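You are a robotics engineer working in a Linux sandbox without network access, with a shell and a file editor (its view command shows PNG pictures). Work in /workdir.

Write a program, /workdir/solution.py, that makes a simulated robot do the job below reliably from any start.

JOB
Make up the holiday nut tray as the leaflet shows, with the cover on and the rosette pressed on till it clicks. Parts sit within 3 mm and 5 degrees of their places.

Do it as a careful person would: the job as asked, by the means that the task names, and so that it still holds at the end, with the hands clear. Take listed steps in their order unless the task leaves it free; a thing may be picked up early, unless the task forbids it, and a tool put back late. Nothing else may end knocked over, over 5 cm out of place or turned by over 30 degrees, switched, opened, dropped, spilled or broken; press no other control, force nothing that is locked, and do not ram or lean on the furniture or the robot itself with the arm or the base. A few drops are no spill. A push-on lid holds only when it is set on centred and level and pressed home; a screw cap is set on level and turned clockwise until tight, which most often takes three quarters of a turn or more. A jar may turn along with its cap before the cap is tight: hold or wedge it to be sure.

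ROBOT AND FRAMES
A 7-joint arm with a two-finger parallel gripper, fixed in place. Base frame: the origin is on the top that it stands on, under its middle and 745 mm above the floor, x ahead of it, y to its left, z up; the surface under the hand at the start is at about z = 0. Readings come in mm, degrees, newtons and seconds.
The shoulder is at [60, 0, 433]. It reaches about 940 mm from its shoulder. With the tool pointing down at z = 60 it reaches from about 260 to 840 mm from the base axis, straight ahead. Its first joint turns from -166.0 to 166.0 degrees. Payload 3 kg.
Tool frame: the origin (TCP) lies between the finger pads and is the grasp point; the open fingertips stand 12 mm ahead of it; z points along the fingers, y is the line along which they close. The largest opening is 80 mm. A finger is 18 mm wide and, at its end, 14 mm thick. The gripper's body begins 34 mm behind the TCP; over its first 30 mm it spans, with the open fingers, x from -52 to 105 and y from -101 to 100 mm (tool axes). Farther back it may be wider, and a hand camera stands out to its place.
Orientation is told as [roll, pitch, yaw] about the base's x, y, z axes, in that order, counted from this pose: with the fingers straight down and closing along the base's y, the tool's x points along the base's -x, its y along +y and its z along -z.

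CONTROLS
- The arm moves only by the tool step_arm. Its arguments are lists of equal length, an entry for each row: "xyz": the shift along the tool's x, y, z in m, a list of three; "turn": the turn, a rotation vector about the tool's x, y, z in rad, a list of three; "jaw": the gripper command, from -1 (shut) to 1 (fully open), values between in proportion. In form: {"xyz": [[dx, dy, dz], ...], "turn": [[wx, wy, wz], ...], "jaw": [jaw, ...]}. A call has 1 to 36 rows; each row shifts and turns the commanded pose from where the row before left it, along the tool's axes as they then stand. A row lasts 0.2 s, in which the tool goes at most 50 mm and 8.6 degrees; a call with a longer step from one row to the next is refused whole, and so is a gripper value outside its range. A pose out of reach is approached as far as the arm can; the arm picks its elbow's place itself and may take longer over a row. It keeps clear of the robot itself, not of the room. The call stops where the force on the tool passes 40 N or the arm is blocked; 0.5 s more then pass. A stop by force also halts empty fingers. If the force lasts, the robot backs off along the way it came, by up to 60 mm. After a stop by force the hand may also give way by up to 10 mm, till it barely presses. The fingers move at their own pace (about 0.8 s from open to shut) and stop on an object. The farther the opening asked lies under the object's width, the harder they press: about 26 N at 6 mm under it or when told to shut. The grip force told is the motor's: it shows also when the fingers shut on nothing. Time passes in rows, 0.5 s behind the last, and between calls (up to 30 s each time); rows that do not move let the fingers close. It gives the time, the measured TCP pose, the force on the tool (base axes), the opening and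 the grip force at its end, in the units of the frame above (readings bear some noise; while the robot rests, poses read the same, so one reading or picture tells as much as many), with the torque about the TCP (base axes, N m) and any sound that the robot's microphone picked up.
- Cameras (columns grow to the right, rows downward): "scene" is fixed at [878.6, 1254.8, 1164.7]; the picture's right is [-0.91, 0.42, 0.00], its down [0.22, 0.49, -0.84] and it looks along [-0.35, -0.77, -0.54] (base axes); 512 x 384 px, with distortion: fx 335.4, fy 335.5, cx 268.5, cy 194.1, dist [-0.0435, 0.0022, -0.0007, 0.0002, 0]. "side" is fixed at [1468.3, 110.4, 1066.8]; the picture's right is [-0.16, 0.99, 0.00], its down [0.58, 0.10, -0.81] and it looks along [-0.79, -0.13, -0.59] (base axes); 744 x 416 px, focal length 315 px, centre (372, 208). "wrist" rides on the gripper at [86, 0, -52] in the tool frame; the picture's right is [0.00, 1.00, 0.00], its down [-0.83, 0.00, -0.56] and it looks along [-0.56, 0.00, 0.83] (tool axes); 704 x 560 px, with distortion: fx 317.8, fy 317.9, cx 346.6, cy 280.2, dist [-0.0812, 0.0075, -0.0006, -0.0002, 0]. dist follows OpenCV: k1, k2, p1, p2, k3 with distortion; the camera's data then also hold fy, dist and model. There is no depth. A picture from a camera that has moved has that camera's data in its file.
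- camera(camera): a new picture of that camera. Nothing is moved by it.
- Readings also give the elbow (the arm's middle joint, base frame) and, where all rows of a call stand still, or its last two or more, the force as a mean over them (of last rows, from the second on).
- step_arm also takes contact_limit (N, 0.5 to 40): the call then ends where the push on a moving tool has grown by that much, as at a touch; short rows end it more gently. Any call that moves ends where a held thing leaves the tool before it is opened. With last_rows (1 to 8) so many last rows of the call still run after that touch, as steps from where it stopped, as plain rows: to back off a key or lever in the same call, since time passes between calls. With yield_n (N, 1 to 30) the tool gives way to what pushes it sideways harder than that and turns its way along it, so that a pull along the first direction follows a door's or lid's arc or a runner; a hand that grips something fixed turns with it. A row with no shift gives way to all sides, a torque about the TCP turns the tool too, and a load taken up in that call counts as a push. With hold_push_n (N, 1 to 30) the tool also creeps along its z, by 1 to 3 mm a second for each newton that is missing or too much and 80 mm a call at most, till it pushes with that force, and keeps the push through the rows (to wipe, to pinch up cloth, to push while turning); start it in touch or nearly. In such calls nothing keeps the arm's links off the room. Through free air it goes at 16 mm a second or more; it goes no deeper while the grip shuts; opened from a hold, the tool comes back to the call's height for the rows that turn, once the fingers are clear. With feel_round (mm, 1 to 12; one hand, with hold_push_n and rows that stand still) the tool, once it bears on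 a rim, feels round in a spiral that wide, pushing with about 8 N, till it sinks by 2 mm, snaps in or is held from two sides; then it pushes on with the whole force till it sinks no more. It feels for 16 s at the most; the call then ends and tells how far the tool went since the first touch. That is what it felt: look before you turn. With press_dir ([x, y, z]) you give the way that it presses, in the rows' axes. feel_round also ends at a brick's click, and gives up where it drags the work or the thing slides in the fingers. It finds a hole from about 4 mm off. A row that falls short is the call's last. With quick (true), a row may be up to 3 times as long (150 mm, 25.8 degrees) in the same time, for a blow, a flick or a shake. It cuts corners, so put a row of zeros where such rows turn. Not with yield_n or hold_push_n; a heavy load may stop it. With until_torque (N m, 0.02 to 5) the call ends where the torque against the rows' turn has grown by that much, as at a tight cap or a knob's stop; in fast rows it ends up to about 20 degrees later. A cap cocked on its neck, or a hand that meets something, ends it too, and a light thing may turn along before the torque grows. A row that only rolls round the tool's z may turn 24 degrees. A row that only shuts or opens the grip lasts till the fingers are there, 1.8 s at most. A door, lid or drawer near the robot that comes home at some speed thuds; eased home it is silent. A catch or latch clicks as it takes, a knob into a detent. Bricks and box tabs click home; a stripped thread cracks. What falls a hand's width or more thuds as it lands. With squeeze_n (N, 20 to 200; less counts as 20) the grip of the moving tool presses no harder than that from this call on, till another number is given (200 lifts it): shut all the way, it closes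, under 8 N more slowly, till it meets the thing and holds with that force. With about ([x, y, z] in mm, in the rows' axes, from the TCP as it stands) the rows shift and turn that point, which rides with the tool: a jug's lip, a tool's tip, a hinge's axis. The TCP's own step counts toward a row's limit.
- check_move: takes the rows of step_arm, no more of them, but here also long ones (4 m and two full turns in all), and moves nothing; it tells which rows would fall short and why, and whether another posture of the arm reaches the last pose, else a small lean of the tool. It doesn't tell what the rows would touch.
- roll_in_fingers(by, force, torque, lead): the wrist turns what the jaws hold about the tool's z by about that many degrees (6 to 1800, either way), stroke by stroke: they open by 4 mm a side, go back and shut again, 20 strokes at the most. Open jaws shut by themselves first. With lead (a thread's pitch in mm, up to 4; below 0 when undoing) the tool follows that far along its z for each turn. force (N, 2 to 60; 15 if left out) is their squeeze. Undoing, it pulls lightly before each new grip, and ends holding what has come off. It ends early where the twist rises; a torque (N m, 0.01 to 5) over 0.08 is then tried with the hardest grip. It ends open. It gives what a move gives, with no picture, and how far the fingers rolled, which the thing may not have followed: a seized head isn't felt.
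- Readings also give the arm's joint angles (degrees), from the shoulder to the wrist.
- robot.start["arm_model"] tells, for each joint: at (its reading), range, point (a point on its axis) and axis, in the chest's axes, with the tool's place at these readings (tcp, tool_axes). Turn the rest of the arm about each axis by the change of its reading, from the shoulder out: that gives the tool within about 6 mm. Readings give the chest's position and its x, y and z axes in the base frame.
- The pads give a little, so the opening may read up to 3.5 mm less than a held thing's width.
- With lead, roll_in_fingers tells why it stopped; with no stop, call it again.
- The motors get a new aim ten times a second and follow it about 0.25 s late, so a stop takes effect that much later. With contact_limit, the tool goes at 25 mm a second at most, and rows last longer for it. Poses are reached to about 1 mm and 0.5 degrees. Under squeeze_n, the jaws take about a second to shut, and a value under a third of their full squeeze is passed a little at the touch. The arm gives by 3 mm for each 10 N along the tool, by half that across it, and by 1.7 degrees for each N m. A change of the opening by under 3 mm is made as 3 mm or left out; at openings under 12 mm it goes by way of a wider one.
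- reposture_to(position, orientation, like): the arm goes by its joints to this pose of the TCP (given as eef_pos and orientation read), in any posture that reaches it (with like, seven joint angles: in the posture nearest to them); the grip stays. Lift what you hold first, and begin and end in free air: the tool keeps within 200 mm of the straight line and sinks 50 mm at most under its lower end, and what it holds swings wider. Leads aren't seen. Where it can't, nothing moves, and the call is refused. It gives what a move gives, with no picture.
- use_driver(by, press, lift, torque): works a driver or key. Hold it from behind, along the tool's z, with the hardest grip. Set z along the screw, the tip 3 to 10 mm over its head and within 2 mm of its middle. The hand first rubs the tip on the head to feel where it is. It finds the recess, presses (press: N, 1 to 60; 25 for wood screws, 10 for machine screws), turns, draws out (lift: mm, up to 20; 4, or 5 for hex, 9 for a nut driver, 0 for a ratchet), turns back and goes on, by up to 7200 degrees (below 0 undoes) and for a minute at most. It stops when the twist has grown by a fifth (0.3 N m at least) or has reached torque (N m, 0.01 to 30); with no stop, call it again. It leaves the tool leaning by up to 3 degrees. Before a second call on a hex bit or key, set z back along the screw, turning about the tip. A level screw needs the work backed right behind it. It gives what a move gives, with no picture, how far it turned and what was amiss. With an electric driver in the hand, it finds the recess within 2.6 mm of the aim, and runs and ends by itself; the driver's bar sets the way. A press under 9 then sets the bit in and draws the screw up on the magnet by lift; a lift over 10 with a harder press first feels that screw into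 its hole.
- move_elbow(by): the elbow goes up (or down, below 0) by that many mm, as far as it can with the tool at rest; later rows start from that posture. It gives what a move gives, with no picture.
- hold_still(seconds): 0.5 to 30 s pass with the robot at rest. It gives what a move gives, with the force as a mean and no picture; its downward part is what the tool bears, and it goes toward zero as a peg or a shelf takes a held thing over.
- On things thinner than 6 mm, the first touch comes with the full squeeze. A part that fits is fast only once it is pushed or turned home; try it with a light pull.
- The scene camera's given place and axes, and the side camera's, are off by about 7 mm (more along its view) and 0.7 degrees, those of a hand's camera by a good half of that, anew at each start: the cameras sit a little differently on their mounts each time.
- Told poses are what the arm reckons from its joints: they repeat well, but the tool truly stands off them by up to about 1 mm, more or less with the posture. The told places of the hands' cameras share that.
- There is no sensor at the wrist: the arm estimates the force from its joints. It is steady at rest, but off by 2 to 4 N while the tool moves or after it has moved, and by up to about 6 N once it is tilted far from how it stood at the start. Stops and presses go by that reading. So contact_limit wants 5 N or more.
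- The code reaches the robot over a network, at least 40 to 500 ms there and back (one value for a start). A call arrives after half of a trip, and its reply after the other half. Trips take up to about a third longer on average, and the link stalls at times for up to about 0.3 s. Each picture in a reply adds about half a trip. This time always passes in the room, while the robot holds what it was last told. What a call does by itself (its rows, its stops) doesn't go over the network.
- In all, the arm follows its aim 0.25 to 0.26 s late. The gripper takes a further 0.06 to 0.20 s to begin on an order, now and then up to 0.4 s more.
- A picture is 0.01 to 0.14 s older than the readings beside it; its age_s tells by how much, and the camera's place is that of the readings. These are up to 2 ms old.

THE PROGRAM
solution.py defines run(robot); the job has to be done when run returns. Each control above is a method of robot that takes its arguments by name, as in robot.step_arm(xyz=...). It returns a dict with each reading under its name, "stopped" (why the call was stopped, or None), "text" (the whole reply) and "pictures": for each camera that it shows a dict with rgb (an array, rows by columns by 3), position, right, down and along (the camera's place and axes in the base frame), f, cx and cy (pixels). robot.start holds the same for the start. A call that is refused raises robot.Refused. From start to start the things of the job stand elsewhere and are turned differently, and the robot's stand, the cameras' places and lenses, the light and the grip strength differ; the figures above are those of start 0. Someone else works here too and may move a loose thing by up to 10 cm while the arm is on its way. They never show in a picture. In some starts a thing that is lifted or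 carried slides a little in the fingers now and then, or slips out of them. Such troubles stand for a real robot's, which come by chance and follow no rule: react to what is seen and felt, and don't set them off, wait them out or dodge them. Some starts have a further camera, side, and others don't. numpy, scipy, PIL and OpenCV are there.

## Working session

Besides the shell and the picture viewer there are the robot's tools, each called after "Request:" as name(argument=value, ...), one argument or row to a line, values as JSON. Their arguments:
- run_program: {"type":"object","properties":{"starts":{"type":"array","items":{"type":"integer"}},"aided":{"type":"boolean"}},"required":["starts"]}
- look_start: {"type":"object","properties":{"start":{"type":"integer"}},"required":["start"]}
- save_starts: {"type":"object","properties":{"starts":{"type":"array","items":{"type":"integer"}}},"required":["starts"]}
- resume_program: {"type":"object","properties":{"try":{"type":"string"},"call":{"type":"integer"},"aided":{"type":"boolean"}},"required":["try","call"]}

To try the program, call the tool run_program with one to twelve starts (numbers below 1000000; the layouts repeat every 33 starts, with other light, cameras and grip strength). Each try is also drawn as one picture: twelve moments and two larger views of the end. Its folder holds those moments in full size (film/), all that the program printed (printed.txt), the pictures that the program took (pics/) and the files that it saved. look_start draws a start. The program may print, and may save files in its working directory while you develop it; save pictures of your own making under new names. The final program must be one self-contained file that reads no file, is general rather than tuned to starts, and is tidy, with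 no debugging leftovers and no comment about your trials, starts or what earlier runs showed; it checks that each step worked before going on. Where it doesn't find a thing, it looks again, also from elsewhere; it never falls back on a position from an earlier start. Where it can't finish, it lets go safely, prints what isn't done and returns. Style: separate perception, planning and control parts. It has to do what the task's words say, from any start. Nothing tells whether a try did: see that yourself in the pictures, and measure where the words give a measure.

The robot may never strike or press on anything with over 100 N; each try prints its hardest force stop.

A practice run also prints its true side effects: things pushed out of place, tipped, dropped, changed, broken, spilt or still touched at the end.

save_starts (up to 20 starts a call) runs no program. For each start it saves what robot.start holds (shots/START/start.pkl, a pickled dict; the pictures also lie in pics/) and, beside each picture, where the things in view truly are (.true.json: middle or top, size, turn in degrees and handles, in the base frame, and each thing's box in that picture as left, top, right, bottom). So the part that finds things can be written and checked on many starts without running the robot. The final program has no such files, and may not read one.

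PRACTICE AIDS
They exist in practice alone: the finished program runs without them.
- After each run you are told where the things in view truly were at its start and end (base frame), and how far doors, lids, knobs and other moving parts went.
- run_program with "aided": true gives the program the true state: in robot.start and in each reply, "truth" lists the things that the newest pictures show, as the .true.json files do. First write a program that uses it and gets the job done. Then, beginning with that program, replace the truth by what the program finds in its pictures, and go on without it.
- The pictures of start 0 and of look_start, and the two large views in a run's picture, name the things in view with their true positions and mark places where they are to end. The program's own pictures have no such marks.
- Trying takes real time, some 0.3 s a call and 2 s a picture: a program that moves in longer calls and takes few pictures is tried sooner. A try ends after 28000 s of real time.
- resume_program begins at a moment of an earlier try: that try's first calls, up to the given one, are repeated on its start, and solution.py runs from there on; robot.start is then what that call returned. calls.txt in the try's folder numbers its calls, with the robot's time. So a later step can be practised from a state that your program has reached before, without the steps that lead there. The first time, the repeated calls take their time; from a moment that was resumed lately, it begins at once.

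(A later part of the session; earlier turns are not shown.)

```bash
cd /workdir; cat src/30_planning.py
```

```text
# =============================================================================
# Planning
# =============================================================================

WRIST_RANGE = (-112.0, 202.0)       # tool yaw against the arm's direction that joint 7 allows
WRIST_REACH = 717.0                 # from the shoulder to the wrist's centre
UPPER_ARM, FOREARM, WRIST_OFFSET, FLANGE_TO_TCP = 326.6, 392.8, 88.0, 207.0
EASY_BEND = -12.0                   # of the tool against the line from elbow to wrist
RETREAT = 50.0                      # how far the hand draws back from a part that it let go
TOWING_OPENING = 16.0
PINCH_DEPTH = 4.0                   # how far the fingertips feel on beyond the middle of a flat divider
LANDING = 19.0                      # the least height of the TCP when it stands a part aside
CARRY_BOTTOM = 62.0                 # a carried part's foot passes over everything in the tray


class Linkage:
    """Gives the tool's pose for a posture, from the arm's model and its pose at the start."""

    def __init__(self, start, tool):
        model, self.at_start = start["arm_model"], tool
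        chest = shift(*start["chest position"])
        chest[:3, :3] = np.transpose(start["chest axes"])
        self.joints = list(zip(model["at"], moved(chest, model["point"]), model["axis"] @ chest[:3, :3].T))

    def tool(self, posture):
        pose = np.eye(4)
        for angle, (at, point, axis) in zip(posture, self.joints):
            pose = pose @ shift(*point) @ turn(*((angle - at) * axis)) @ shift(*-point)
        return pose @ self.at_start


def leaflet_points(pose, width):
    return moved(pose, np.vstack([segment((-width / 2, y, 0), (width / 2, y, 0), 14)
                                  for y in np.arange(0, LEAFLET_SIZE[1] + 1, 15)]))


class Obstacles:
    """What the hand, and a part in it, have to keep clear of."""

    def __init__(self, scene, without=()):
        groups = [(points, 3.0) for points in BASE_BLOCKS]
        if scene.leaflet is not None:
            groups.append((leaflet_points(*scene.leaflet), 10.0))
        groups += [(rack_points(rack), 0.0) for rack in scene.racks]
        groups += [(part_points(part), 0.0) for part in scene.parts if part not in without]
        self.points = np.vstack([points for points, _ in groups])
        self.margins = np.concatenate([np.full(len(points), m) for points, m in groups])

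    def clearance(self, pose, boxes):
        """The room left round these boxes of a body at this pose, up to 20 mm."""
        local = moved(inverse(pose), self.points)
        low, high = boxes[:, :, 0].min(axis=0) - 30, boxes[:, :, 1].max(axis=0) + 30
        near = np.all((local > low) & (local < high), axis=1)
        return (box_distance(boxes, local[near]) - self.margins[near]).min(initial=20.0)

    def hand_clearance(self, pose, opening):
        boxes = hand_boxes(opening)
        depths = np.abs(pose[2, :3]) @ np.diff(boxes[2:], axis=2)[..., 0].T / 2
        over_table = (moved(pose, boxes[2:].mean(axis=2))[:, 2] - depths).min() - BOARD_TOP
        return min(self.clearance(pose, boxes), over_table)

    def way_clearance(self, poses, opening, part=None, hold=None):
        room = min(self.hand_clearance(pose, opening) for pose in poses)
        if part is not None:
            boxes = part_boxes(part)
            room = min([room] + [self.clearance(pose @ hold, boxes) for pose in poses])
        return room


def polar(pose):
    """A tool pose as radius, azimuth, height, yaw against the arm, pitch and roll."""
    offset = pose[:3, 3] - SHOULDER
    yaw, pitch, roll = tool_angles(pose)
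    azimuth = heading(offset)
    return np.array([length(offset[:2]), azimuth, pose[2, 3],
                     wrapped(yaw - azimuth, np.mean(WRIST_RANGE) - 180), pitch, roll])


def from_polar(radius, azimuth, z, swivel, pitch=0.0, roll=0.0):
    x, y, _ = moved(turn(z=azimuth), [radius, 0, 0]) + SHOULDER
    return tool_pose((x, y, z), azimuth + swivel, pitch, roll)


def strain(pose):
    """How awkward a tool pose is for the arm: 0 at ease, infinite when out of reach.

    It takes the arm as upright. Close to the base the arm gets farther by leaning its elbow.
    """
    axis = pose[:3, 2]
    flange = pose[:3, 3] - FLANGE_TO_TCP * axis - SHOULDER
    outward = unit(flange * [1, 1, 0])
    across = unit(outward - (outward @ axis) * axis)
    wrist = flange - WRIST_OFFSET * across
    stretch = max(100.0, length(wrist))
    swivel = wrapped(heading(-across @ pose[:3, :3]), np.mean(WRIST_RANGE) - 180)
    to_end = min(swivel - WRIST_RANGE[0], WRIST_RANGE[1] - swivel)
    if stretch > WRIST_REACH or to_end < 0:
        return np.inf
    at_wrist = np.arccos((FOREARM ** 2 + stretch ** 2 - UPPER_ARM ** 2) / (2 * FOREARM * stretch))
    bend = np.degrees(np.arctan2(-axis[2], axis @ outward) - at_wrist
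                      - np.arctan2(-wrist[2], wrist @ outward))
    return (max(0, stretch - 690) + max(0, 235 - stretch) / 3 + max(0, 25 - to_end)
            + max(0, EASY_BEND - bend))


def arc(start, goal, rise=0.0, widen=0.0, lag=0.0):
    """A way round the robot's base, arched up and outward, with its turn early or late."""
    a, b = polar(start), polar(goal)
    span = np.abs(b - a)
    count = int(max(length(goal[:3, 3] - start[:3, 3]) / 22, span[3:].max() / 9,
                    (abs(rise) + abs(widen)) / 12)) + 2
    poses = []
    for share in np.linspace(0, 1, count + 1):
        point = a + share * (b - a)
        arch = np.sin(np.pi * share)
        point[0] += widen * arch
        point[2] += rise * min(1.0, 2.5 * arch)
        point[3] -= lag * arch / np.pi * (b[3] - a[3])
        poses.append(from_polar(*point))
    return poses


def ways(start, goal, obstacles, opening, part=None, hold=None):
    """Ways from start to goal that touch nothing: direct ones first, awkward ones last."""
    needed = min(6.0, obstacles.way_clearance([start, goal], opening, part, hold) - 0.5)
    shapes = itertools.product((0, 25, 60, 120, 220), (0, 40, -40, 90), (0, 1, -1))
    bearable, awkward = max(strain(start), strain(goal)) + 3, []
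    for rise, widen, lag in sorted(shapes, key=lambda s: s[0] + 0.6 * abs(s[1]) + 15 * abs(s[2])):
        poses = arc(start, goal, rise, widen, lag)
        if all(obstacles.way_clearance([pose], opening, part, hold) >= needed for pose in poses):
            if max(map(strain, poses)) <= bearable:
                yield poses
            else:
                awkward.append(poses)
    yield from awkward


def unwinding_ways(linkage, joints, obstacles, opening):
    """Pairs of postures by which the joints lift the empty hand and then turn the arm upright.

    With the upper arm upright and the wrist straight, the joints next to them turn
    against each other almost without moving the hand.
    """
    start = linkage.tool(joints)
    needed = min(20.0, obstacles.hand_clearance(start, opening)) - 2
    for aside, elbow in itertools.product((0, -15, 15, -35, 35), (125, 140, 110)):
        lifted = np.array([joints[0] + aside, 0, joints[2], elbow, joints[4], 0, joints[6]])
        upright = np.array([wrapped(lifted[0] + lifted[2]), 20, 0, 75, 0, 85,
                            np.clip(joints[4] + joints[6], -190, 100)])
        poses = [linkage.tool(posture) for ends in ((joints, lifted), (lifted, upright))
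                 for posture in np.linspace(*ends, 20)]
        sinks = start[2, 3] - min(pose[2, 3] for pose in poses)
        if (max(abs(lifted[0]), abs(upright[0])) < 160 and sinks < 15
                and obstacles.way_clearance(poses, opening) >= needed):
            yield lifted, upright


def paced(poses, step, angle_step=7.5):
    """Rows along the poses, with steps of at most this size and gentle ends."""
    costs = [max(length(b[:3, 3] - a[:3, 3]) / step,
                 length(turn_vector(inverse(a) @ b)) / angle_step, 1e-6)
             for a, b in zip(poses, poses[1:])]
    along = np.r_[0, np.cumsum(costs)]
    for count in itertools.count(1):
        rows = np.arange(count)
        speeds = np.minimum(1, 0.4 * (1 + np.minimum(rows, rows[::-1])))
        if speeds.sum() >= along[-1]:
            break
    marks = np.interp(np.cumsum(speeds) / speeds.sum() * along[-1], along, np.arange(len(poses)))
    indices = np.minimum(marks.astype(int), len(poses) - 2)
    return [blend(poses[i], poses[i + 1], mark - i) for i, mark in zip(indices, marks)]


def thinned(poses, count):
    return [poses[round(i)] for i in np.linspace(0, len(poses) - 1, min(count, len(poses) - 1) + 1)[1:]]


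def survey_poses(further):
    """Poses high over the table that see all of it; a further survey takes other ones."""
    offset = 15 * further
    outer = [from_polar(520, azimuth - offset, 400, 0, 8) for azimuth in range(65, -86, -30)]
    inner = [from_polar(400, azimuth + offset, 400, 180, 10) for azimuth in range(-95, 86, 45)]
    return outer + inner


def view_poses(target, swivel, mount, distance, best_pitch):
    """Tool poses from which the camera sees the target, the best first."""
    yaw = heading(target - SHOULDER) + swivel
    for farther, change in itertools.product((0, 60, 130), (0, -10, 12, -20, 24)):
        pose = tool_pose((0, 0, 0), yaw, best_pitch + change)
        spot = moved(pose @ mount @ turn(x=6), [0, 0, distance + farther])
        pose = shift(*(target - spot)) @ pose
        if strain(pose) < 5:
            yield pose


# For each kind of part: the openings to approach it with, the opening that lets it go, the least
# opening that still holds it, from how far back it is looked at, the squeeze (N) that it bears,
# and how often it is offered to its seat before it is gripped anew.
Handling = collections.namedtuple("Handling", "openings release least standoff squeeze tries")
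HANDLING = {"divider": Handling((24, 16), 20, 1.0, 110, 30, 6),
            "fallen divider": Handling((44, 36, 29), 31, 15, 110, 30, 0),
            "cup": Handling((72, 62, 55), 56, 30, 85, 20, 2),
            "cover": Handling((46, 32), 40, 12, 90, 30, 2),
            "rosette": Handling((66, 54), 58, 30, 85, 28, 2)}

# A plan takes a part at the tool pose and lets it go at the release pose: in its seat, or aside.
Plan = collections.namedtuple("Plan", "cost part tool grip opening release aside")


def handling_of(part):
    return HANDLING["fallen divider" if part.kind == "divider" and part.has_fallen else part.kind]


def alike(part, pose):
    """The poses in which the part looks the same as in this one."""
    return [pose @ turn(z=yaw) for yaw in range(0, 360, 10 if part.is_round else 180)]


def grips(part, seat):
    """Tool poses in the part's frame that hold it well, each with a cost."""
    def over(tips, x=0.0, yaw=0.0, pitch=0.0):
        angle = np.radians(abs(pitch))
        return tool_pose((x, 0, tips + FINGERTIP * np.cos(angle) + 9 * np.sin(angle)), yaw, pitch)

    if part.kind == "divider":
        in_sight = min(0.0, seat[0, 3] + 2 - DIVIDER_LENGTH[part.variety] / 2)      # one end shows
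        return [(cost + 2 * abs(pitch), over(tips, x, 0, pitch)) for pitch in (0, 8, -8, 16) for cost, tips, x
                in ((0, 5, in_sight), (60, 10, in_sight), (100, 14, in_sight), (140, 10, 33))]
    if part.kind == "cover":
        return [(abs(pitch) + 8 * (yaw % 90 > 0), over(COVER_HEIGHT + 2.5, 0, yaw, pitch))
                for yaw in range(0, 180, 15) for pitch in (0, 10, -10, 20)]
    if part.kind == "cup":
        return [(abs(pitch) / 2, over(25, pitch=pitch)) for pitch in (0, 10, -10, 20, -20, 28, 35, 41)]
    return [(abs(pitch), over(2, pitch=pitch)) for pitch in (0, 10, -10)]


def tips_height(tool, opening):
    return moved(tool, box_corners(hand_boxes(opening)[:2]))[:, 2].min()


def approach_cost(tool, opening, standoff, obstacles):
    """The cost of coming to a tool pose along the fingers and of leaving it upward."""
    poses = [tool, tool @ shift(z=-standoff), shift(z=55) @ tool]
    cost = max(strain(pose) for pose in poses)
    if cost < np.inf:
        poses += [tool @ shift(z=-18), tool @ shift(z=-45), shift(z=25) @ tool]
        room = obstacles.way_clearance(poses, opening)
        cost += np.inf if room < 1 else 4 * max(0, 8 - room)
    return cost


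def swing(start, goal):
    """The cost of the wrist's turn between two tool poses."""
    return 0.04 * abs(polar(goal)[3] - polar(start)[3])


def placings(part, grip, seat, obstacles):
    """The poses in which the part can be let go in its seat with this grip, with their costs."""
    costed = [(approach_cost(pose @ grip, HANDLING[part.kind].release, RETREAT, obstacles), pose)
              for pose in alike(part, seat)]
    return [(cost, pose) for cost, pose in costed if cost < np.inf]


def pick_plans(scene, part, seat, hand, camera_seat):
    """Ways to take the part such that it can be put in its seat."""
    obstacles, handling = Obstacles(scene, [part]), HANDLING[part.kind]
    support, plans = part_points(part)[:, 2].min(), []
    # The divider farther from the tray goes first: its rack has room to stand a fallen one up.
    bonus = length(part.middle - scene.tray.middle) if part.kind == "divider" else 0
    for grip_cost, grip in grips(part, camera_seat):
        picks = []
        for pose, opening in itertools.product(alike(part, part.pose), handling.openings):
            tool = pose @ grip
            if tips_height(tool, opening) > support + 1:
                cost = approach_cost(tool, opening, handling.standoff, obstacles)
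                picks += [(cost + handling.openings[0] - opening, tool, opening)] * int(cost < np.inf)
        releases = placings(part, grip, seat, obstacles) if picks else []
        releases = sorted(releases, key=lambda pair: pair[0])[:12]
        for cost, tool, opening in sorted(picks, key=lambda pick: pick[0])[:24 * bool(releases)]:
            onward, release = min(((c + swing(tool, pose @ grip), pose @ grip) for c, pose in releases),
                                  key=lambda pair: pair[0])
            plans.append(Plan(grip_cost + cost + swing(hand, tool) + onward - bonus, part, tool, grip,
                              opening, release, False))
    return plans


def landing_poses(scene, part):
    """For each pitch of the tool, the best pose over a free spot to let a part go in, with its cost."""
    obstacles = Obstacles(scene, [part])

    def room(spot):
        return length((obstacles.points - spot)[:, :2]).min()

    spots = [spot for spot in scene.free_spots if room(spot) > 34]
    spots.sort(key=lambda spot: abs(length((spot - SHOULDER)[:2]) - 500) / 6 - min(room(spot), 90))
    found = []
    for pitch in range(-40, 65, 8):
        poses = [tool_pose(spot + LANDING * UP, yaw, pitch)
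                 for spot in spots[:3] for yaw in range(0, 360, 30)]
        costs = [approach_cost(pose, HANDLING[part.kind].openings[0], RETREAT, obstacles) for pose in poses]
        if min(costs, default=np.inf) < np.inf:
            found.append((min(costs), poses[np.argmin(costs)]))
    return found


def landings(poses, part, tool):
    """The landing poses for a part held by the tool at this pose, with their costs, the best first."""
    hold, surface = inverse(tool) @ part.pose, moved(inverse(tool), part_points(part))
    costed = [(cost + 2 * max(6, tilt(pose @ hold)) + swing(tool, pose),
               shift(z=max(0, pose[2, 3] - LANDING - moved(pose, surface)[:, 2].min())) @ pose)
              for cost, pose in poses]
    return sorted(costed, key=lambda pair: pair[0])


def aside_plans(scene, part, hand):
    """Ways to take a round part however it lies, and stand it on a free spot.

    Let go nearly upright, it falls on its foot. One that lies on its head, or can be
    taken only by its ends, gets as far as its side and is taken again.
    """
    if not part.is_round:
        return pinch_plans(scene, part, hand) if part.has_fallen else []
    poses = landing_poses(scene, part)
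    obstacles, handling, plans = Obstacles(scene, [part]), HANDLING[part.kind], []
    floor = max(part_points(part)[:, 2].min() + 2, min(BOARD_TOP + 1.5, part.middle[2] - 4))
    heights = (0, 10) if part.kind == "cup" else (0,)
    for yaw, pitch, opening, higher in itertools.product(range(0, 360, 8), range(-24, 57, 8),
                                                         handling.openings, heights if poses else ()):
        tool = tool_pose(part.middle + higher * UP, yaw, pitch)
        slant = abs(tool[:3, 1] @ part.pose[:3, 2])
        by_ends = slant > 0.985 and part.kind == "cup"
        if not (by_ends or slant < (0.15 if part.kind == "cup" else 0.3)):
            continue
        rise = max(0, floor - tips_height(tool, opening))
        tool = shift(z=rise) @ tool
        cost = approach_cost(tool, opening, handling.standoff, obstacles) + 0.2 * abs(pitch)
        cost += handling.openings[0] - opening + 2 * higher + 4 * rise + (0 if by_ends else 100 * slant)
        if cost < np.inf:
            onward, release = landings(poses, part, tool)[0]
            plans.append(Plan(cost + onward + swing(hand, tool), part, tool, inverse(part.pose) @ tool,
                              opening, release, True))
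    return plans


def leaning_poses(scene, divider, hold):
    """Ways to stand up a divider that is held by its edges, with their costs, the best first.

    Let go with its top edge on an empty rack, its foot drops to the board. Fingers that
    close on it between the holders then push it upright. Each way is the pose of the tool
    for letting go, that for closing, and the pose in which the divider then stands.
    """
    obstacles, found = Obstacles(scene, [divider]), []
    for rack, along in itertools.product(scene.racks, (0, -28, 28)):
        rack = rack if (rack[:3, 3] - scene.tray.middle) @ rack[:3, 1] > 0 else rack @ turn(z=180)
        beside = rack @ shift(along, HOLDER_HALF[1])
        lying = beside @ shift(0, DIVIDER_HEIGHT - 6, HOLDER_HEIGHT + 1.5) @ turn(x=90)
        release = min((pose @ inverse(hold) for pose in alike(divider, lying)), key=lambda pose: pose[2, 2])
        standing, x = beside @ shift(y=DIVIDER_THICKNESS / 2), (inverse(beside) @ release)[0, 3]
        closing = min((standing @ tool_pose((x, 0, FINGERTIP + 2), yaw) for yaw in (0, 180)),
                      key=lambda pose: -pose[:3, 0] @ release[:3, 0])
        if abs(along + x) < HOLDER_OFFSET - HOLDER_HALF[0] - 12 \
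                and obstacles.clearance(shift(z=3) @ release @ hold, part_boxes(divider)) > 1:
            cost = sum(approach_cost(pose, HANDLING["fallen divider"].release, RETREAT, obstacles)
                       for pose in (release, closing))
            cost += abs(along) / 10 + length(rack[:3, 3] - divider.middle) / 50
            found += [(cost, release, closing, standing)] * int(cost < np.inf)
    return sorted(found, key=lambda way: way[0])


def pinch_plans(scene, divider, hand):
    """Ways to take a fallen divider by its edges and bring it to a rack."""
    obstacles, handling, plans = Obstacles(scene, [divider]), handling_of(divider), []
    lengthwise, across = divider.pose[:3, 0], divider.pose[:3, 2]
    slope, roll = np.degrees(np.arcsin([-lengthwise[2], across[2]]))
    roll *= np.sign(np.cross(lengthwise, across)[2])
    frame = shift(*divider.middle) @ turn(z=heading(lengthwise)) @ turn(y=slope)
    for x, yaw in itertools.product(range(-60, 61, 10), (0, 180)):
        picks = []
        for lean, opening in itertools.product((np.clip(roll, -20, 20), 0), handling.openings):
            tool = frame @ turn(x=lean) @ tool_pose((x, 0, FINGERTIP + 0.5), yaw)
            cost = approach_cost(tool, opening, handling.standoff, obstacles)
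            picks.append((cost + abs(lean - roll) / 4 + handling.openings[0] - opening, tool, opening))
        cost, tool, opening = min(picks, key=lambda pick: pick[0])
        deepest = inverse(tool @ shift(z=PINCH_DEPTH)) @ divider.pose
        ways_on = leaning_poses(scene, divider, deepest) if cost < np.inf else []
        for onward, release, _, _ in ways_on[:1]:
            cost += onward + abs(x) / 4 + swing(hand, tool) + swing(tool, release)
            plans.append(Plan(cost, divider, tool, inverse(divider.pose) @ tool, opening, release, True))
    return plans


def doubts(plans, refused):
    """What each plan costs more because the arm could not take this tool pose."""
    tools = np.array([plan.tool for plan in plans])
    distance = length(tools[:, :3, 3] - refused[:3, 3])
    cosine = ((tools[:, :3, :3] * refused[:3, :3]).sum(axis=(1, 2)) - 1) / 2
    angle = np.degrees(np.arccos(np.clip(cosine, -1, 1)))
    return np.where((distance < 10) & (angle < 7.5), np.inf, 10 * (distance < 40) * ramp(angle, 45, 0))


def rehearsal(hand, plan):
    """Poses along all of a plan, for the arm to check."""
    before = plan.tool @ shift(z=-HANDLING[plan.part.kind].standoff)
    lifted, over = shift(z=55) @ plan.tool, shift(z=55) @ plan.release
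    return [*thinned(arc(hand, before), 12), plan.tool, lifted, *thinned(arc(lifted, over), 14),
            plan.release]


def raised(part, tool, hold, bottom):
    """The tool pose, raised till the lowest point of the held part is at this height."""
    lowest = moved(tool @ hold, box_corners(part_boxes(part)))[:, 2].min()
    return shift(z=max(0.0, bottom - lowest)) @ tool


def lifting_way(part, tool, hold, opening, obstacles):
    """The way up with a part just gripped; from under an overhang it is drawn out first."""
    low, top = shift(z=7) @ tool, raised(part, tool, hold, CARRY_BOTTOM)
    needed = min(5.0, obstacles.way_clearance([low], opening, part, hold)) - 1
    outward = unit((part.middle - SHOULDER) * [1, 1, 0])
    if not part.is_round:
        outward = max((levelled(part.pose) @ turn(z=yaw) for yaw in range(0, 360, 90)),
                      key=lambda pose: pose[:3, 0] @ outward)[:3, 0]
    for distance in range(0, 131, 10):
        aside = shift(*(distance * outward))
        poses = [blend(low, aside @ low, share) for share in (0.3, 0.6, 1)]
        poses += [aside @ blend(low, top, share) for share in np.linspace(0.2, 1, 5)]
        if obstacles.way_clearance(poses, opening, part, hold) >= needed:
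            return [low, aside @ low, aside @ top] if distance else [top]
    return [top]


HOVER = {"divider": 48, "cup": 48, "cover": 48, "rosette": 22}    # heights over the seat


def entry_way(part, attempt):
    """Poses of a part, in the frame of its seat, that lead from just above it down into it.

    A divider has little play along its length. One end goes into its slot first and is
    slid against the slot's back; that puts the other end over its own slot. Further
    attempts aim a little to either side.
    """
    if part.kind == "divider":
        side, leaning = (0, 1.3, -1.3)[attempt % 3], turn(y=3.5)
        return [shift(-1, side, 34) @ leaning, shift(-1, side, 19) @ leaning,
                shift(1.6, side, 19) @ leaning, shift(1, side, 13), shift(z=7), shift(z=-4)]
    if part.kind == "rosette":
        return [shift(z=11), shift(z=-3), np.eye(4)]
    return [shift(z=28 if part.kind == "cup" else 27), shift(z=5), shift(z=-4)]


def wiggled(start, goal, early, late):
    """Rows between two tool poses, which swing a divider across its slots for a share of the way."""
    rows = np.arange(1, 31)
    shares = np.interp(rows, [0, 3, 27, 30], [0, early, late, 1])
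    swings = 1.3 * np.sin(np.pi / 4 * np.clip(rows - 3, 0, 24))
    return [blend(start, goal, share) @ turn(z=swing) for share, swing in zip(shares, swings)]


def levelling_poses(scene, divider, hold, hand):
    """Tool poses that stand the held divider along the top of a wall of the tray, the best first."""
    walls, obstacles = np.add(TRAY_INSIDE, TRAY_OUTSIDE) / 2, Obstacles(scene, [divider])
    poses = [pose @ inverse(hold) for quarter in range(4) for pose in alike(
        divider, scene.tray.pose @ turn(z=90 * quarter) @ shift(0, walls[1 - quarter % 2], TRAY_TOP))]
    costs = [approach_cost(pose, 0, RETREAT, obstacles) + 3 * swing(hand, pose) for pose in poses]
    return [poses[i] for i in np.argsort(costs) if costs[i] < np.inf]


def cover_room(scene, tray_pose):
    """The room that the robot's base and the leaflet leave the cover over a tray at this pose."""
    obstacles, boxes = Obstacles(scene, scene.parts), part_boxes(Part("cover", "", tray_pose))
    return min(obstacles.clearance(tray_pose @ shift(z=z), boxes) for z in (TRAY_FLOOR, CARRY_BOTTOM))


def crowding(scene, tray_pose):
    """How badly a tray at this pose stands: in the cover's way, or close to the robot."""
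    nearness = max(0, 290 - length((tray_pose[:3, 3] - SHOULDER)[:2]))
    return 10 * max(0, 12 - cover_room(scene, tray_pose)) + nearness


def towing_plans(scene, farthest):
    """Ways to draw the tray, by the inside of a wall, to where it has more room.

    Each is the tool pose at which the fingers touch the wall, and the shift from there.
    """
    tray, now = scene.tray, crowding(scene, scene.tray.pose)
    loose = np.vstack([part_points(part) for part in scene.parts if part is not tray and not part.placed])
    slab = np.array([((-TRAY_SLAB[0], TRAY_SLAB[0]), (-TRAY_SLAB[1], TRAY_SLAB[1]), (0, TRAY_TOP))])

    def room(pose):
        return min(40.0, box_distance(slab, moved(inverse(pose), loose)).min())

    options, distances = [], range(10, farthest + 1, 10)
    for quarter, slant, distance in itertools.product(range(4), range(-16, 17, 4), distances):
        frame, wall = tray.pose @ turn(z=90 * quarter), TRAY_INSIDE[quarter % 2]
        pull = distance * (frame @ turn(z=slant))[:3, 0]
        after = shift(*pull) @ tray.pose
        gain = now - crowding(scene, after) - 0.3 * distance - 0.2 * abs(slant)
        if gain > 10 and room(after) > room(tray.pose) - 1:
            spot = (wall - 9, wall * np.tan(np.radians(slant)), TRAY_TOP - 2)
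            options += [(gain, frame @ tool_pose(spot, yaw), pull) for yaw in (0, 180)]
    before, beyond = Obstacles(scene), Obstacles(scene, [tray, *(p for p in scene.parts if p.placed)])
    for _, touch, pull in sorted(options, key=lambda option: -option[0]):
        if approach_cost(shift(*(-8 * unit(pull))) @ touch, TOWING_OPENING, 80, before) \
                + approach_cost(shift(*pull) @ touch, TOWING_OPENING, RETREAT, beyond) < 60:
            yield touch, pull
```

```bash
cd /workdir; cat src/40_control.py; cat src/00_head.py
```

```text
# =============================================================================
# Control
# =============================================================================

MAX_ROWS = 36


class Arm:
    """Moves the tool through poses and keeps track of the commanded pose."""

    def __init__(self, robot):
        self.robot, self.state = robot, robot.start
        self.aim = self.pose
        self.linkage = Linkage(robot.start, self.pose)
        self.opening = FULL_OPENING
        self.snaps = 0                  # how many clicks have been heard

    @property
    def pose(self):
        roll, pitch, yaw = self.state["orientation"]
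        return tool_pose(self.state["eef_pos"], yaw, pitch, roll)

    @property
    def gap(self):
        return self.state["finger_gap"]

    @property
    def posture(self):
        return np.array(self.state["joint angles"])

    @property
    def twist(self):
        """How far the upper arm or the forearm has wound itself from the upright posture."""
        return max(1.3 * abs(self.posture[2]), abs(self.posture[4]))

    def rows(self, poses):
        steps = [inverse(a) @ b for a, b in zip([self.aim] + poses, poses)]
        return dict(xyz=[(step[:3, 3] / 1000).tolist() for step in steps],
                    turn=[np.radians(turn_vector(step)).tolist() for step in steps],
                    jaw=[2 * self.opening / FULL_OPENING - 1] * len(steps))

    def reaches(self, poses):
        """Whether the arm can follow these poses from where it stands."""
        try:
            reply = self.robot.check_move(**self.rows(poses))
        except self.robot.Refused:
            return False
        return "fall short" not in reply["text"]

    def follow(self, poses, **options):
        """Runs one row for each pose. True if the tool got to the last one unstopped."""
        for first in range(0, len(poses), MAX_ROWS):
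            chunk = poses[first:first + MAX_ROWS]
            self.state = self.robot.step_arm(**self.rows(chunk), **options)
            self.snaps += "snap" in str(self.state.get("heard"))
            miss = inverse(chunk[-1]) @ self.pose
            if self.state["stopped"] or length(miss[:3, 3]) > 5 or length(turn_vector(miss)) > 3:
                self.aim = self.pose
                return False
            self.aim = blend(chunk[-1], self.pose, 0.15)
        return True

    def straight(self, goal, step=40.0, **options):
        return self.follow(paced([self.aim, goal], step), **options)

    def set_opening(self, opening, **options):
        """Moves the fingers, and once more if a stop by force has halted them."""
        self.opening = float(np.clip(opening, 0, FULL_OPENING))
        if not self.follow([self.aim], **options):
            self.follow([self.aim], **options)

    def trim(self, goal):
        """Brings the measured pose as close to the goal as the joints resolve."""
        for _ in range(2):
            miss = inverse(self.pose) @ goal
            if length((goal - self.pose)[:2, 3]) < 0.7 and length(turn_vector(miss)) < 0.45:
                break
            if not self.straight(self.aim @ blend(np.eye(4), miss, 0.7)):
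                return
        self.aim = goal

    def press(self, force, **options):
        """Presses straight down with this force."""
        down = -UP @ self.aim[:3, :3]
        self.follow([self.aim] * 10, hold_push_n=force, press_dir=down.tolist(), **options)
        self.aim = self.pose

    def take_posture(self, posture):
        """Goes by the joints to this posture. True if it got there."""
        pose = self.linkage.tool(posture)
        try:
            self.state = self.robot.reposture_to(position=pose[:3, 3].tolist(), like=posture.tolist(),
                                                 orientation=tool_angles(pose)[::-1].tolist())
        except self.robot.Refused:
            return False
        self.aim = self.pose
        return not self.state["stopped"]

    def picture(self):
        return self.robot.camera(camera="wrist")["pictures"]["wrist"]
"""Makes up the holiday nut tray as its leaflet shows.

The file has five parts: the parts' shapes, perception (wrist camera), planning,
control, and the job's steps. Lengths are in mm and angles in degrees. A pose is
a 4x4 matrix; a part's own frame has its origin in the middle of its foot and z up.
"""
import collections
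import contextlib
import functools
import itertools

import cv2
import numpy as np
from scipy import ndimage
from scipy.spatial.transform import Rotation

# =============================================================================
# The parts and the robot
# =============================================================================

# The leaflet's three rows of cups, which run along the long dividers.
CUP_ROWS = (("red", "blue", "green"), ("white", "purple", "white"), ("green", "blue", "red"))

TRAY_SLAB = (111.0, 100.5)          # half sizes of the marble slab
TRAY_OUTSIDE = (104.7, 94.1)        # and of the wooden frame on it
TRAY_INSIDE = (95.8, 85.3)
TRAY_FLOOR, TRAY_TOP = 14.0, 36.0
CELL = (64.0, 57.0)

DIVIDER_LENGTH = {"long": 198.2, "short": 177.5}
DIVIDER_HEIGHT, DIVIDER_THICKNESS = 22.0, 3.0
NOTCH = {"long": (32.0, 16.5), "short": (28.5, 5.5)}    # a notch's middle: along, and over the foot
BOARD_TOP = 8.0
HOLDER_HALF, HOLDER_HEIGHT = (12.0, 6.1), 8.0
HOLDER_OFFSET = 60.0                # a divider's rack is two holders, this far from its middle

CUP_RADIUS, CUP_HEIGHT, CUP_MOUTH = 23.7, 38.0, 20.3
CUP_PROFILE = ((19.4, 0), (21.8, 11), (23.2, 22), (CUP_RADIUS, CUP_HEIGHT))    # radius, height
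COVER_HALF, COVER_HEIGHT = (108.3, 97.8), 44.3
KNOB_RADIUS, KNOB_TOP, PEG_RADIUS, PEG_TOP = 8.7, 60.0, 3.5, 67.0
ROSETTE_RADIUS, ROSETTE_HEIGHT = 21.0, 22.0
ROSETTE_PROFILE = ((20.4, 10), (20.4, 12.2), (13.8, 17), (8, 20.5), (3, ROSETTE_HEIGHT))     # its head
LEAFLET_SIZE, LEAFLET_LEAN = (420.0, 305.0), 30.0

SHOULDER = np.array([60.0, 0.0, 433.0])
BASE_PLATE = ((-215.0, 148.0), (-132.0, 202.0), (69.0, 101.0))
FULL_OPENING = 80.0
FINGERTIP = 12.0                    # how far the fingertips stand ahead of the TCP
UP = np.array([0.0, 0.0, 1.0])
HAND_DOWN = np.diag([-1.0, 1.0, -1.0, 1.0])


def name(thing):
    return f"{thing.variety} {thing.kind}".strip()


class Part:
    """A thing of the job: its kind, its variety (colour or length) and its pose."""

    def __init__(self, kind, variety, pose):
        self.kind, self.variety, self.pose = kind, variety, pose
        self.placed = False

    def __str__(self):
        return name(self)

    @property
    def height(self):
        return {"tray": TRAY_TOP, "divider": DIVIDER_HEIGHT, "cup": CUP_HEIGHT,
                "cover": PEG_TOP, "rosette": ROSETTE_HEIGHT}[self.kind]

    @property
    def middle(self):
        return moved(self.pose, [0, 0, self.height / 2])

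    @property
    def is_round(self):
        return self.kind in ("cup", "rosette")

    @property
    def has_fallen(self):
        return tilt(self.pose) > {"cup": 25, "rosette": 10, "divider": 30}.get(self.kind, 180)

    @property
    def is_racked(self):
        """Whether it is a divider that stands upright on a board."""
        return self.kind == "divider" and tilt(self.pose) < 6 and abs(self.pose[2, 3] - BOARD_TOP) < 3.5


class Scene:
    """What is known of the table: the parts found so far and the leaflet's pose and width."""

    def __init__(self):
        self.parts, self.tray, self.leaflet = [], None, None
        self.free_spots = []            # level places from which a part has been taken
        self.racks = []                 # the poses in which the dividers were found

    def all(self, kind, variety):
        return [part for part in self.parts if (part.kind, part.variety) == (kind, variety)]

    def missing(self):
        """The sorts of parts that the leaflet calls for and that have not all been found."""
        wanted = collections.Counter((step.kind, step.variety) for step in leaflet_steps())
        return [sort for sort, count in wanted.items() if len(self.all(*sort)) < count]

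    def move(self, part, pose):
        """Gives a part a new pose. What has been placed goes along with the tray."""
        if part is self.tray:
            for other in self.parts:
                if other.placed:
                    other.pose = pose @ inverse(part.pose) @ other.pose
        part.pose = pose


def shift(x=0.0, y=0.0, z=0.0):
    pose = np.eye(4)
    pose[:3, 3] = x, y, z
    return pose


def turn(x=0.0, y=0.0, z=0.0):
    """The turn given by a rotation vector in degrees."""
    pose = np.eye(4)
    pose[:3, :3] = cv2.Rodrigues(np.radians([x, y, z]).astype(float))[0]
    return pose


def inverse(pose):
    back = np.eye(4)
    back[:3, :3] = pose[:3, :3].T
    back[:3, 3] = -pose[:3, :3].T @ pose[:3, 3]
    return back


def moved(pose, points):
    return np.asarray(points, float) @ pose[:3, :3].T + pose[:3, 3]


def turn_vector(pose):
    return Rotation.from_matrix(pose[:3, :3]).as_rotvec(degrees=True)


def heading(vector):
    return np.degrees(np.arctan2(vector[1], vector[0]))


def tilt(pose):
    return np.degrees(np.arccos(np.clip(pose[2, 2], -1, 1)))


def wrapped(angle, low=-180.0):
    return (angle - low) % 360.0 + low


def length(vector):
    return np.linalg.norm(vector, axis=-1)


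def unit(vector):
    return vector / np.maximum(length(vector), 1e-9)[..., None]


def levelled(pose, z=0.0):
    return shift(*pose[:2, 3], z) @ turn(z=heading(pose[:3, 0]))


def tool_pose(position, yaw, pitch=0.0, roll=0.0):
    """A positive pitch swings the fingers toward the camera's side and raises the camera."""
    return shift(*position) @ turn(z=yaw) @ turn(y=pitch) @ turn(x=roll) @ HAND_DOWN


def tool_angles(pose):
    """Yaw, pitch and roll of a tool pose."""
    return Rotation.from_matrix((pose @ HAND_DOWN)[:3, :3]).as_euler("ZYX", degrees=True)


def blend(start, goal, share):
    """The pose that lies this share of the straight way from start to goal."""
    pose = start @ turn(*(share * turn_vector(inverse(start) @ goal)))
    pose[:3, 3] = start[:3, 3] + share * (goal[:3, 3] - start[:3, 3])
    return pose


Step = collections.namedtuple("Step", "kind variety seat")


def leaflet_steps():
    """The parts in the leaflet's order, each with its pose in the tray's frame."""
    steps = [Step("divider", "long", shift(0, side * CELL[1] / 2, TRAY_FLOOR)) for side in (1, -1)]
    steps += [Step("divider", "short", shift(side * CELL[0] / 2, 0, TRAY_FLOOR) @ turn(z=90))
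              for side in (-1, 1)]
    steps += [Step("cup", colour, shift((column - 1) * CELL[0], (1 - row) * CELL[1], TRAY_FLOOR))
              for row, colours in enumerate(CUP_ROWS) for column, colour in enumerate(colours)]
    return steps + [Step("cover", "", shift(z=TRAY_FLOOR)),
                    Step("rosette", "", shift(z=TRAY_FLOOR + KNOB_TOP))]


def ring(radius, z, count):
    angle = np.arange(count) * 2 * np.pi / count
    return np.c_[radius * np.cos(angle), radius * np.sin(angle), np.full(count, float(z))]


def segment(start, end, spacing):
    start, end = np.asarray(start, float), np.asarray(end, float)
    return np.linspace(start, end, max(2, int(length(end - start) / spacing) + 1))


def corners(half, z):
    return [(half[0], half[1], z), (-half[0], half[1], z), (-half[0], -half[1], z),
            (half[0], -half[1], z)]


def rectangle(half, z, spacing):
    loop = corners(half, z)
    return np.vstack([segment(loop[i - 1], loop[i], spacing) for i in range(4)])


def box_corners(boxes):
    return np.array([corner for box in boxes for corner in itertools.product(*box)])


def box_distance(boxes, points):
    """Each point's signed distance from the nearest of the boxes."""
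    middles, halves = boxes.mean(axis=2), (boxes[..., 1] - boxes[..., 0]) / 2
    outside = [np.abs(points[:, i] - middles[:, [i]]) - halves[:, [i]] for i in range(3)]
    inside = np.minimum(functools.reduce(np.maximum, outside), 0)
    return (np.sqrt(sum(np.maximum(side, 0) ** 2 for side in outside)) + inside).min(axis=0)


@functools.lru_cache(16)
def hand_boxes(opening):
    """The gripper as boxes (x, y, z ranges in the tool frame), the fingers first."""
    gap = opening / 2
    boxes = []
    for near, far, x, z in ((0, 14, 9, (-8, FINGERTIP)), (3, 21, 10, (-20, -8)),
                            (8, 27, 11, (-34, -20))):
        boxes += [((-x, x), (gap + near, gap + far), z), ((-x, x), (-gap - far, -gap - near), z)]
    boxes += [((-22, 22), (-101, 101), (-50, -34)), ((-32, 32), (-101, 101), (-105, -50)),
              ((-52, -22), (-18, 18), (-90, -43)), ((68, 117), (-23, 23), (-90, -38)),
              ((30, 90), (-10, 10), (-120, -65)), ((-52, 52), (-52, 52), (-290, -105))]
    return np.array(boxes, float)


def base_blocks():
    """The robot's plate and its column, each as points on its surface."""
    (x0, x1), (y0, y1), (z0, z1) = BASE_PLATE
    half, middle = np.array([x1 - x0, y1 - y0]) / 2, [(x0 + x1) / 2, (y0 + y1) / 2, 0]
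    plate = [rectangle(half, z, 8) + middle for z in (z0, (z0 + z1) / 2, z1)]
    plate += [rectangle(half - inset, z1, 12) + middle for inset in range(15, 110, 15)]
    column = [ring(75, z, 36) + [SHOULDER[0], 0, 0] for z in np.arange(z1, SHOULDER[2], 25)]
    return np.vstack(plate), np.vstack(column)


BASE_BLOCKS = base_blocks()


def part_blocks(part):
    """What of a part is not transparent, as convex sets of points in its own frame."""
    if part.kind == "tray":
        loops = np.array([corners(half, z) for half in (TRAY_OUTSIDE, TRAY_INSIDE)
                          for z in (TRAY_FLOOR, TRAY_TOP)])
        return [np.vstack([loops[:, i - 1], loops[:, i]]) for i in range(4)]
    if part.kind == "divider":
        return [box_corners(part_boxes(part))]
    profile = {"cup": CUP_PROFILE, "rosette": ROSETTE_PROFILE,
               "cover": ((KNOB_RADIUS, COVER_HEIGHT), (KNOB_RADIUS, PEG_TOP))}[part.kind]
    return [np.vstack([ring(radius, z, 20) for radius, z in profile])]


def part_boxes(part):
    """A part that can be carried, as boxes in its own frame."""
    if part.kind == "divider":
        half = DIVIDER_LENGTH[part.variety] / 2
        return np.array([((-half, half), (-1.5, 1.5), (0, DIVIDER_HEIGHT))])
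    if part.kind == "cover":
        x, y = COVER_HALF
        return np.array([((-x, x), (-y, y), (0, COVER_HEIGHT))])
    radius = CUP_RADIUS if part.kind == "cup" else ROSETTE_RADIUS
    wide, narrow = 0.92 * radius, 0.5 * radius
    return np.array([((-wide, wide), (-narrow, narrow), (0, part.height)),
                     ((-narrow, narrow), (-wide, wide), (0, part.height))])


def rack_points(rack):
    holder = rectangle(HOLDER_HALF, HOLDER_HEIGHT, 6)
    return np.vstack([moved(rack @ shift(side * HOLDER_OFFSET), holder) for side in (1, -1)])


def part_points(part):
    """Points on the surfaces of a part that the hand could touch, in the base frame."""
    if part.kind == "cup":
        points = [ring(CUP_RADIUS, 38, 24), ring(CUP_RADIUS, 24, 24), ring(21, 11, 20),
                  ring(19, 0, 20), ring(11, 38, 6), ring(9, 0, 5)]
    elif part.kind == "rosette":
        points = [ring(radius, z, 16) for radius, z in ((8, 0), *ROSETTE_PROFILE)]
    elif part.kind == "divider":
        half = DIVIDER_LENGTH[part.variety] / 2
        points = [segment((-half, 0, z), (half, 0, z), 6) for z in (0, 11, DIVIDER_HEIGHT)]
    elif part.kind == "tray":
        points = [rectangle(TRAY_OUTSIDE, TRAY_TOP, 6), rectangle(TRAY_INSIDE, TRAY_TOP, 6),
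                  rectangle(TRAY_OUTSIDE, 24, 8), rectangle(TRAY_SLAB, TRAY_FLOOR, 8)]
        points += [rectangle(np.multiply(TRAY_INSIDE, share), TRAY_FLOOR, 12)
                   for share in np.linspace(0.1, 0.9, 7)]
    else:
        points = [rectangle(COVER_HALF, z, 8) for z in (0, 22, COVER_HEIGHT)]
        points += [rectangle(np.multiply(COVER_HALF, share), COVER_HEIGHT, 11)
                   for share in np.linspace(0.12, 0.89, 8)]
        points += [ring(KNOB_RADIUS, KNOB_TOP, 10), ring(PEG_RADIUS, PEG_TOP, 3)]
    return moved(part.pose, np.vstack(points))
```

```bash
cd /workdir; ls runs | tail -12; ls runs/035_start113; cat runs/035_start113/printed.txt | head -30; sed -n 75,130p runs/035_start113/calls.txt | cut -c1-220; cat dev/hooks.py
```

```text
033_start76
034_start25
034_start54
034_start56
034_start60
035_start101
035_start106
035_start113
035_start118
035_start123
035_start124
036_start118
calls.txt
film
film.png
pics
printed.txt
solution.py
Setback: the hand did not get to the long divider.
Setback: the hand did not get to the long divider.
Setback: the hand did not get to the long divider.
Setback: the hand did not get to the long divider.
Setback: the hand did not get to the long divider.
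Setback: the hand did not get to the long divider.
Setback: the hand did not get to the long divider.
Setback: the hand did not get to the long divider.
Setback: the hand did not get to the long divider.
Setback: the hand did not get to the long divider.
Setback: the hand did not get to the long divider.
Setback: the hand did not get to the long divider.
Setback: the hand did not get to the long divider.
Setback: the hand did not get to the long divider.
Stopping: the long divider could not be put in its place.
Not done: long divider, short divider, short divider, red cup, blue cup, green cup, white cup, purple cup, white cup, green cup, blue cup, red cup, cover, rosette.
75 129.7 s camera
76 130.1 s check_move
77 130.2 s check_move
78 133.5 s step_arm
79 133.6 s camera
80 134.1 s check_move
81 134.2 s check_move
82 134.2 s check_move
83 134.3 s check_move
84 135.6 s step_arm
85 135.7 s camera
86 136.2 s check_move
87 136.2 s check_move
88 137.6 s step_arm
89 137.7 s camera
90 138.2 s check_move
91 138.3 s check_move
92 138.3 s check_move
93 138.4 s check_move
94 139.8 s step_arm
95 139.8 s camera
96 140.3 s check_move
97 141.1 s step_arm
98 141.4 s check_move
99 141.5 s check_move
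100 142.8 s step_arm
101 142.9 s camera
102 143.5 s check_move
103 143.6 s check_move
104 143.6 s check_move
105 143.7 s check_move
106 145.0 s step_arm
107 145.1 s camera
108 145.7 s check_move
109 145.7 s check_move
110 147.1 s step_arm
111 147.1 s camera
112 147.7 s check_move
113 147.8 s check_move
114 147.8 s check_move
115 147.9 s check_move
116 149.2 s step_arm
117 149.3 s camera
118 149.8 s check_move
119 150.6 s step_arm
120 150.9 s check_move
121 151.0 s check_move
122 152.3 s step_arm
123 152.4 s camera
124 153.0 s check_move
125 153.0 s check_move
126 153.1 s check_move
127 153.1 s check_move
128 154.5 s step_arm
129 154.5 s camera
130 155.1 s check_move
# ---- dev hooks ----
import pickle as _pk, time as _time
_LOG=dict(views=[],events=[],calls=[]); _COL={'hazelnut':'red','chickpea':'blue','pistachio':'green','raisin':'white','turkish':'purple'}
_S=dict(job=None,truth=None,n=0)
def _t(): return _S['job'].arm.state['time']
def _ev(*a): _LOG['events'].append('%6.1f #%d '%(_t(),_S['n'])+' '.join(str(x) for x in a))
def _r(v,n=1): return np.round(np.asarray(v,float),n).tolist()
def _err(part,pose=None):
    pose=part.pose if pose is None else pose; mid=moved(pose,[0,0,part.height/2]); best=None
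    for t in _S['truth'] or []:
        n=t['name'].split()
        if n[-1]==part.kind and (part.kind not in('cup','divider') or _COL.get(n[0],n[0])==part.variety):
            d=mid-np.array(t['centre'])
            if best is None or length(d)<length(best[0]): best=d,t
    if best is None: return ''
    return 'err%s tilt %.1f/%s'%(_r(best[0]),tilt(pose),best[1]['tilt'])+('' if part.is_round else ' dyaw %.1f'%((heading(pose[:3,0])-best[1]['yaw']+90)%180-90))
class _Robot:
    def __init__(s,r): s.r=r; s.start=r.start; s.Refused=r.Refused
    def __getattr__(s,name):
        def call(**kw):
            _S['n']+=1
            try: rep=getattr(s.r,name)(**kw)
            except s.Refused as e: _ev('REFUSED',name,str(e)[:200]); raise
            if name=='camera': _S['truth']=rep.get('truth'); _S['pic']=_S['n']
            elif name=='check_move':
                if 'fall short' in rep['text']: _ev('check',rep['text'][:110].replace('\n',' '))
            else:
                _LOG['calls'].append((_S['n'],name,{k:(len(v) if k in('xyz','turn','jaw') else v) for k,v in kw.items()},{k:v for k,v in rep.items() if k not in('truth','pictures','text')}))
                if rep.get('stopped') or rep.get('heard'): _ev('stop',str(rep.get('stopped')).replace('the force on the tool changed by as much as was asked','contact').split(';')[0][:90],'heard',rep.get('heard'),rep['eef_pos'],'F',rep['contact_force'],'gap',rep['finger_gap'])
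            return rep
        return call
def _wrap(cls,name,after):
    f=getattr(cls,name)
    def g(self,*a,**k):
        r=f(self,*a,**k); after(self,r,*a,**k); return r
    setattr(cls,name,g)
def _pic(self,r):
    j=_S['job']
    _LOG['views'].append(dict(n=_S['n'],pic={k:v for k,v in r.items() if k!='rgb'},gap=self.gap,pose=self.pose,truth=_S['truth'],
        parts=[(p.kind,p.variety,p.pose.copy(),p.placed,p is j.held) for p in j.scene.parts],leaflet=j.scene.leaflet,spots=list(j.scene.free_spots),hold=j.hold,came_by=j.came_by,fitted={k:j.scene.parts.index(p) for k,p in j.fitted.items()},opening=self.opening))
_wrap(Arm,'picture',_pic)
_wrap(Eyes,'fit',lambda s,f,p,*a,**k:_ev('  fit',p,'q%.2f'%f.quality,_r(f.scores,2),'shown%.2f'%f.shown,'moved',_r(motion_of(inverse(p.pose)@f.pose)),_err(p,f.pose)) if f.quality<0.45 or p is not None and not (p.is_round and _S.get('nb')) else None)
_cn=Eyes.check_neighbours
def _cn2(s,*a): _S['nb']=1; _cn(s,*a); _S['nb']=0
Eyes.check_neighbours=_cn2
_wrap(Eyes,'in_hand',lambda s,f,p,v:_ev('  hand',p,'q%.2f'%f.quality,_r(f.scores,2),'slid',_r(motion_of(inverse(p.pose)@f.pose)),'doubt',_r(f.doubt),_err(p,f.pose),'gap',v.opening))
_wrap(Eyes,'recognise',lambda s,r,p,v,a:_ev('  recognise',p,r,len(v),_r(p.middle),_err(p)))
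_wrap(Arm,'press',lambda s,r,*a,**k:_ev("PRESS",s.state['text'][s.state['text'].find('finger_force'):].replace('\n',' ')[-330:]))
_wrap(Eyes,'take_stock',lambda s,r,v:_ev('stock',not s.scene.missing(),_r(r,0),len(v),len(s.scene.parts),'mount',_r(s.camera.mount[:3,3]),'leaflet',s.scene.leaflet and _r(list(s.scene.leaflet[0][:3,3])+[s.scene.leaflet[1]],0)))
_wrap(Job,'plan',lambda s,p,*a:_ev('ASIDE tilt%.0f->%.0f'%(tilt(p.part.pose),tilt(p.release@inverse(p.grip))) if p.aside else 'plan',p.part,'cost%.0f'%p.cost,_r(polar(p.tool),0),'->',_r(polar(p.release),0),p.opening))
_fi=Fit.__init__
def _fi2(s,*a,**k): _fi(s,*a,**k); _S['fit']=s
Fit.__init__=_fi2
_wrap(Job,'nudge',lambda s,r,*a:_ev('NUDGE',r))
_wrap(Arm,'take_posture',lambda s,r,p:_ev('POSTURE',r,_r(p,0),_r(s.posture,0)))
_wrap(Eyes,'seat_error',lambda s,r,p,seat,v:_ev('SITS',p,'%.1f'%r,'q%.2f'%_S['fit'].quality,_r(_S['fit'].scores,2),'shown%.2f'%_S['fit'].shown,_r(motion_of(inverse(seat if p.is_round else nearest_alike(seat,p.pose))@_S['fit'].pose)),_err(p,_S['fit'].pose)))
_print=print
def print(*a): _ev('PRINT',*a); _print('%.0fs'%_t(),*a)
_init=Job.__init__
def _init2(s,r): _init(s,r); _S['job']=s
Job.__init__=_init2
def _judge(T):
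    tr=[t for t in T if t['name']=='marble tray']
    if not tr: return 'JUDGE no tray'
    tr=tr[0]; P=shift(*tr['centre'][:2])@turn(z=tr['yaw']); out=[]; worst=0
    for st in leaflet_steps():
        want=moved(P@st.seat,[0,0,Part(st.kind,st.variety,P).height/2]) if st.kind!='cover' else moved(P,[0,0,48])
        c=[t for t in T if t['name'].split()[-1]==st.kind and (st.kind not in('cup','divider') or _COL.get(t['name'].split()[0],t['name'].split()[0])==st.variety)]
        d=min([length(want-t['centre']) for t in c],default=99); worst=max(worst,d)
        if d>2.2: out.append('%s %.1f'%(name(st),d))
    return 'JUDGE %s worst %.1f %s'%('OK' if worst<3 else 'BAD',worst,', '.join(out))
def _final(robot):
    T=robot.camera(camera='wrist').get('truth') if 'truth' in robot.start else None
    r=_judge(T) if T else ''; _ev(r); return r
_run=run
def run(robot):
    t0=_time.process_time()
    try: _run(_Robot(robot))
    except Exception:
        import traceback; _print(traceback.format_exc()[-900:])
    _print(_final(robot))
    j=_S['job']; _LOG['cast']=j.camera.cast; _LOG['seat']=j.camera.seat; _LOG['correction']=j.camera.correction
    _pk.dump(_LOG,open('log.pkl','wb')); open('events.txt','w').write('\n'.join(_LOG['events'])+'\n')
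    _print('calls',_S['n'],'pics',len(_LOG['views']),'cpu %.0f'%(_time.process_time()-t0))
#RESUME
```

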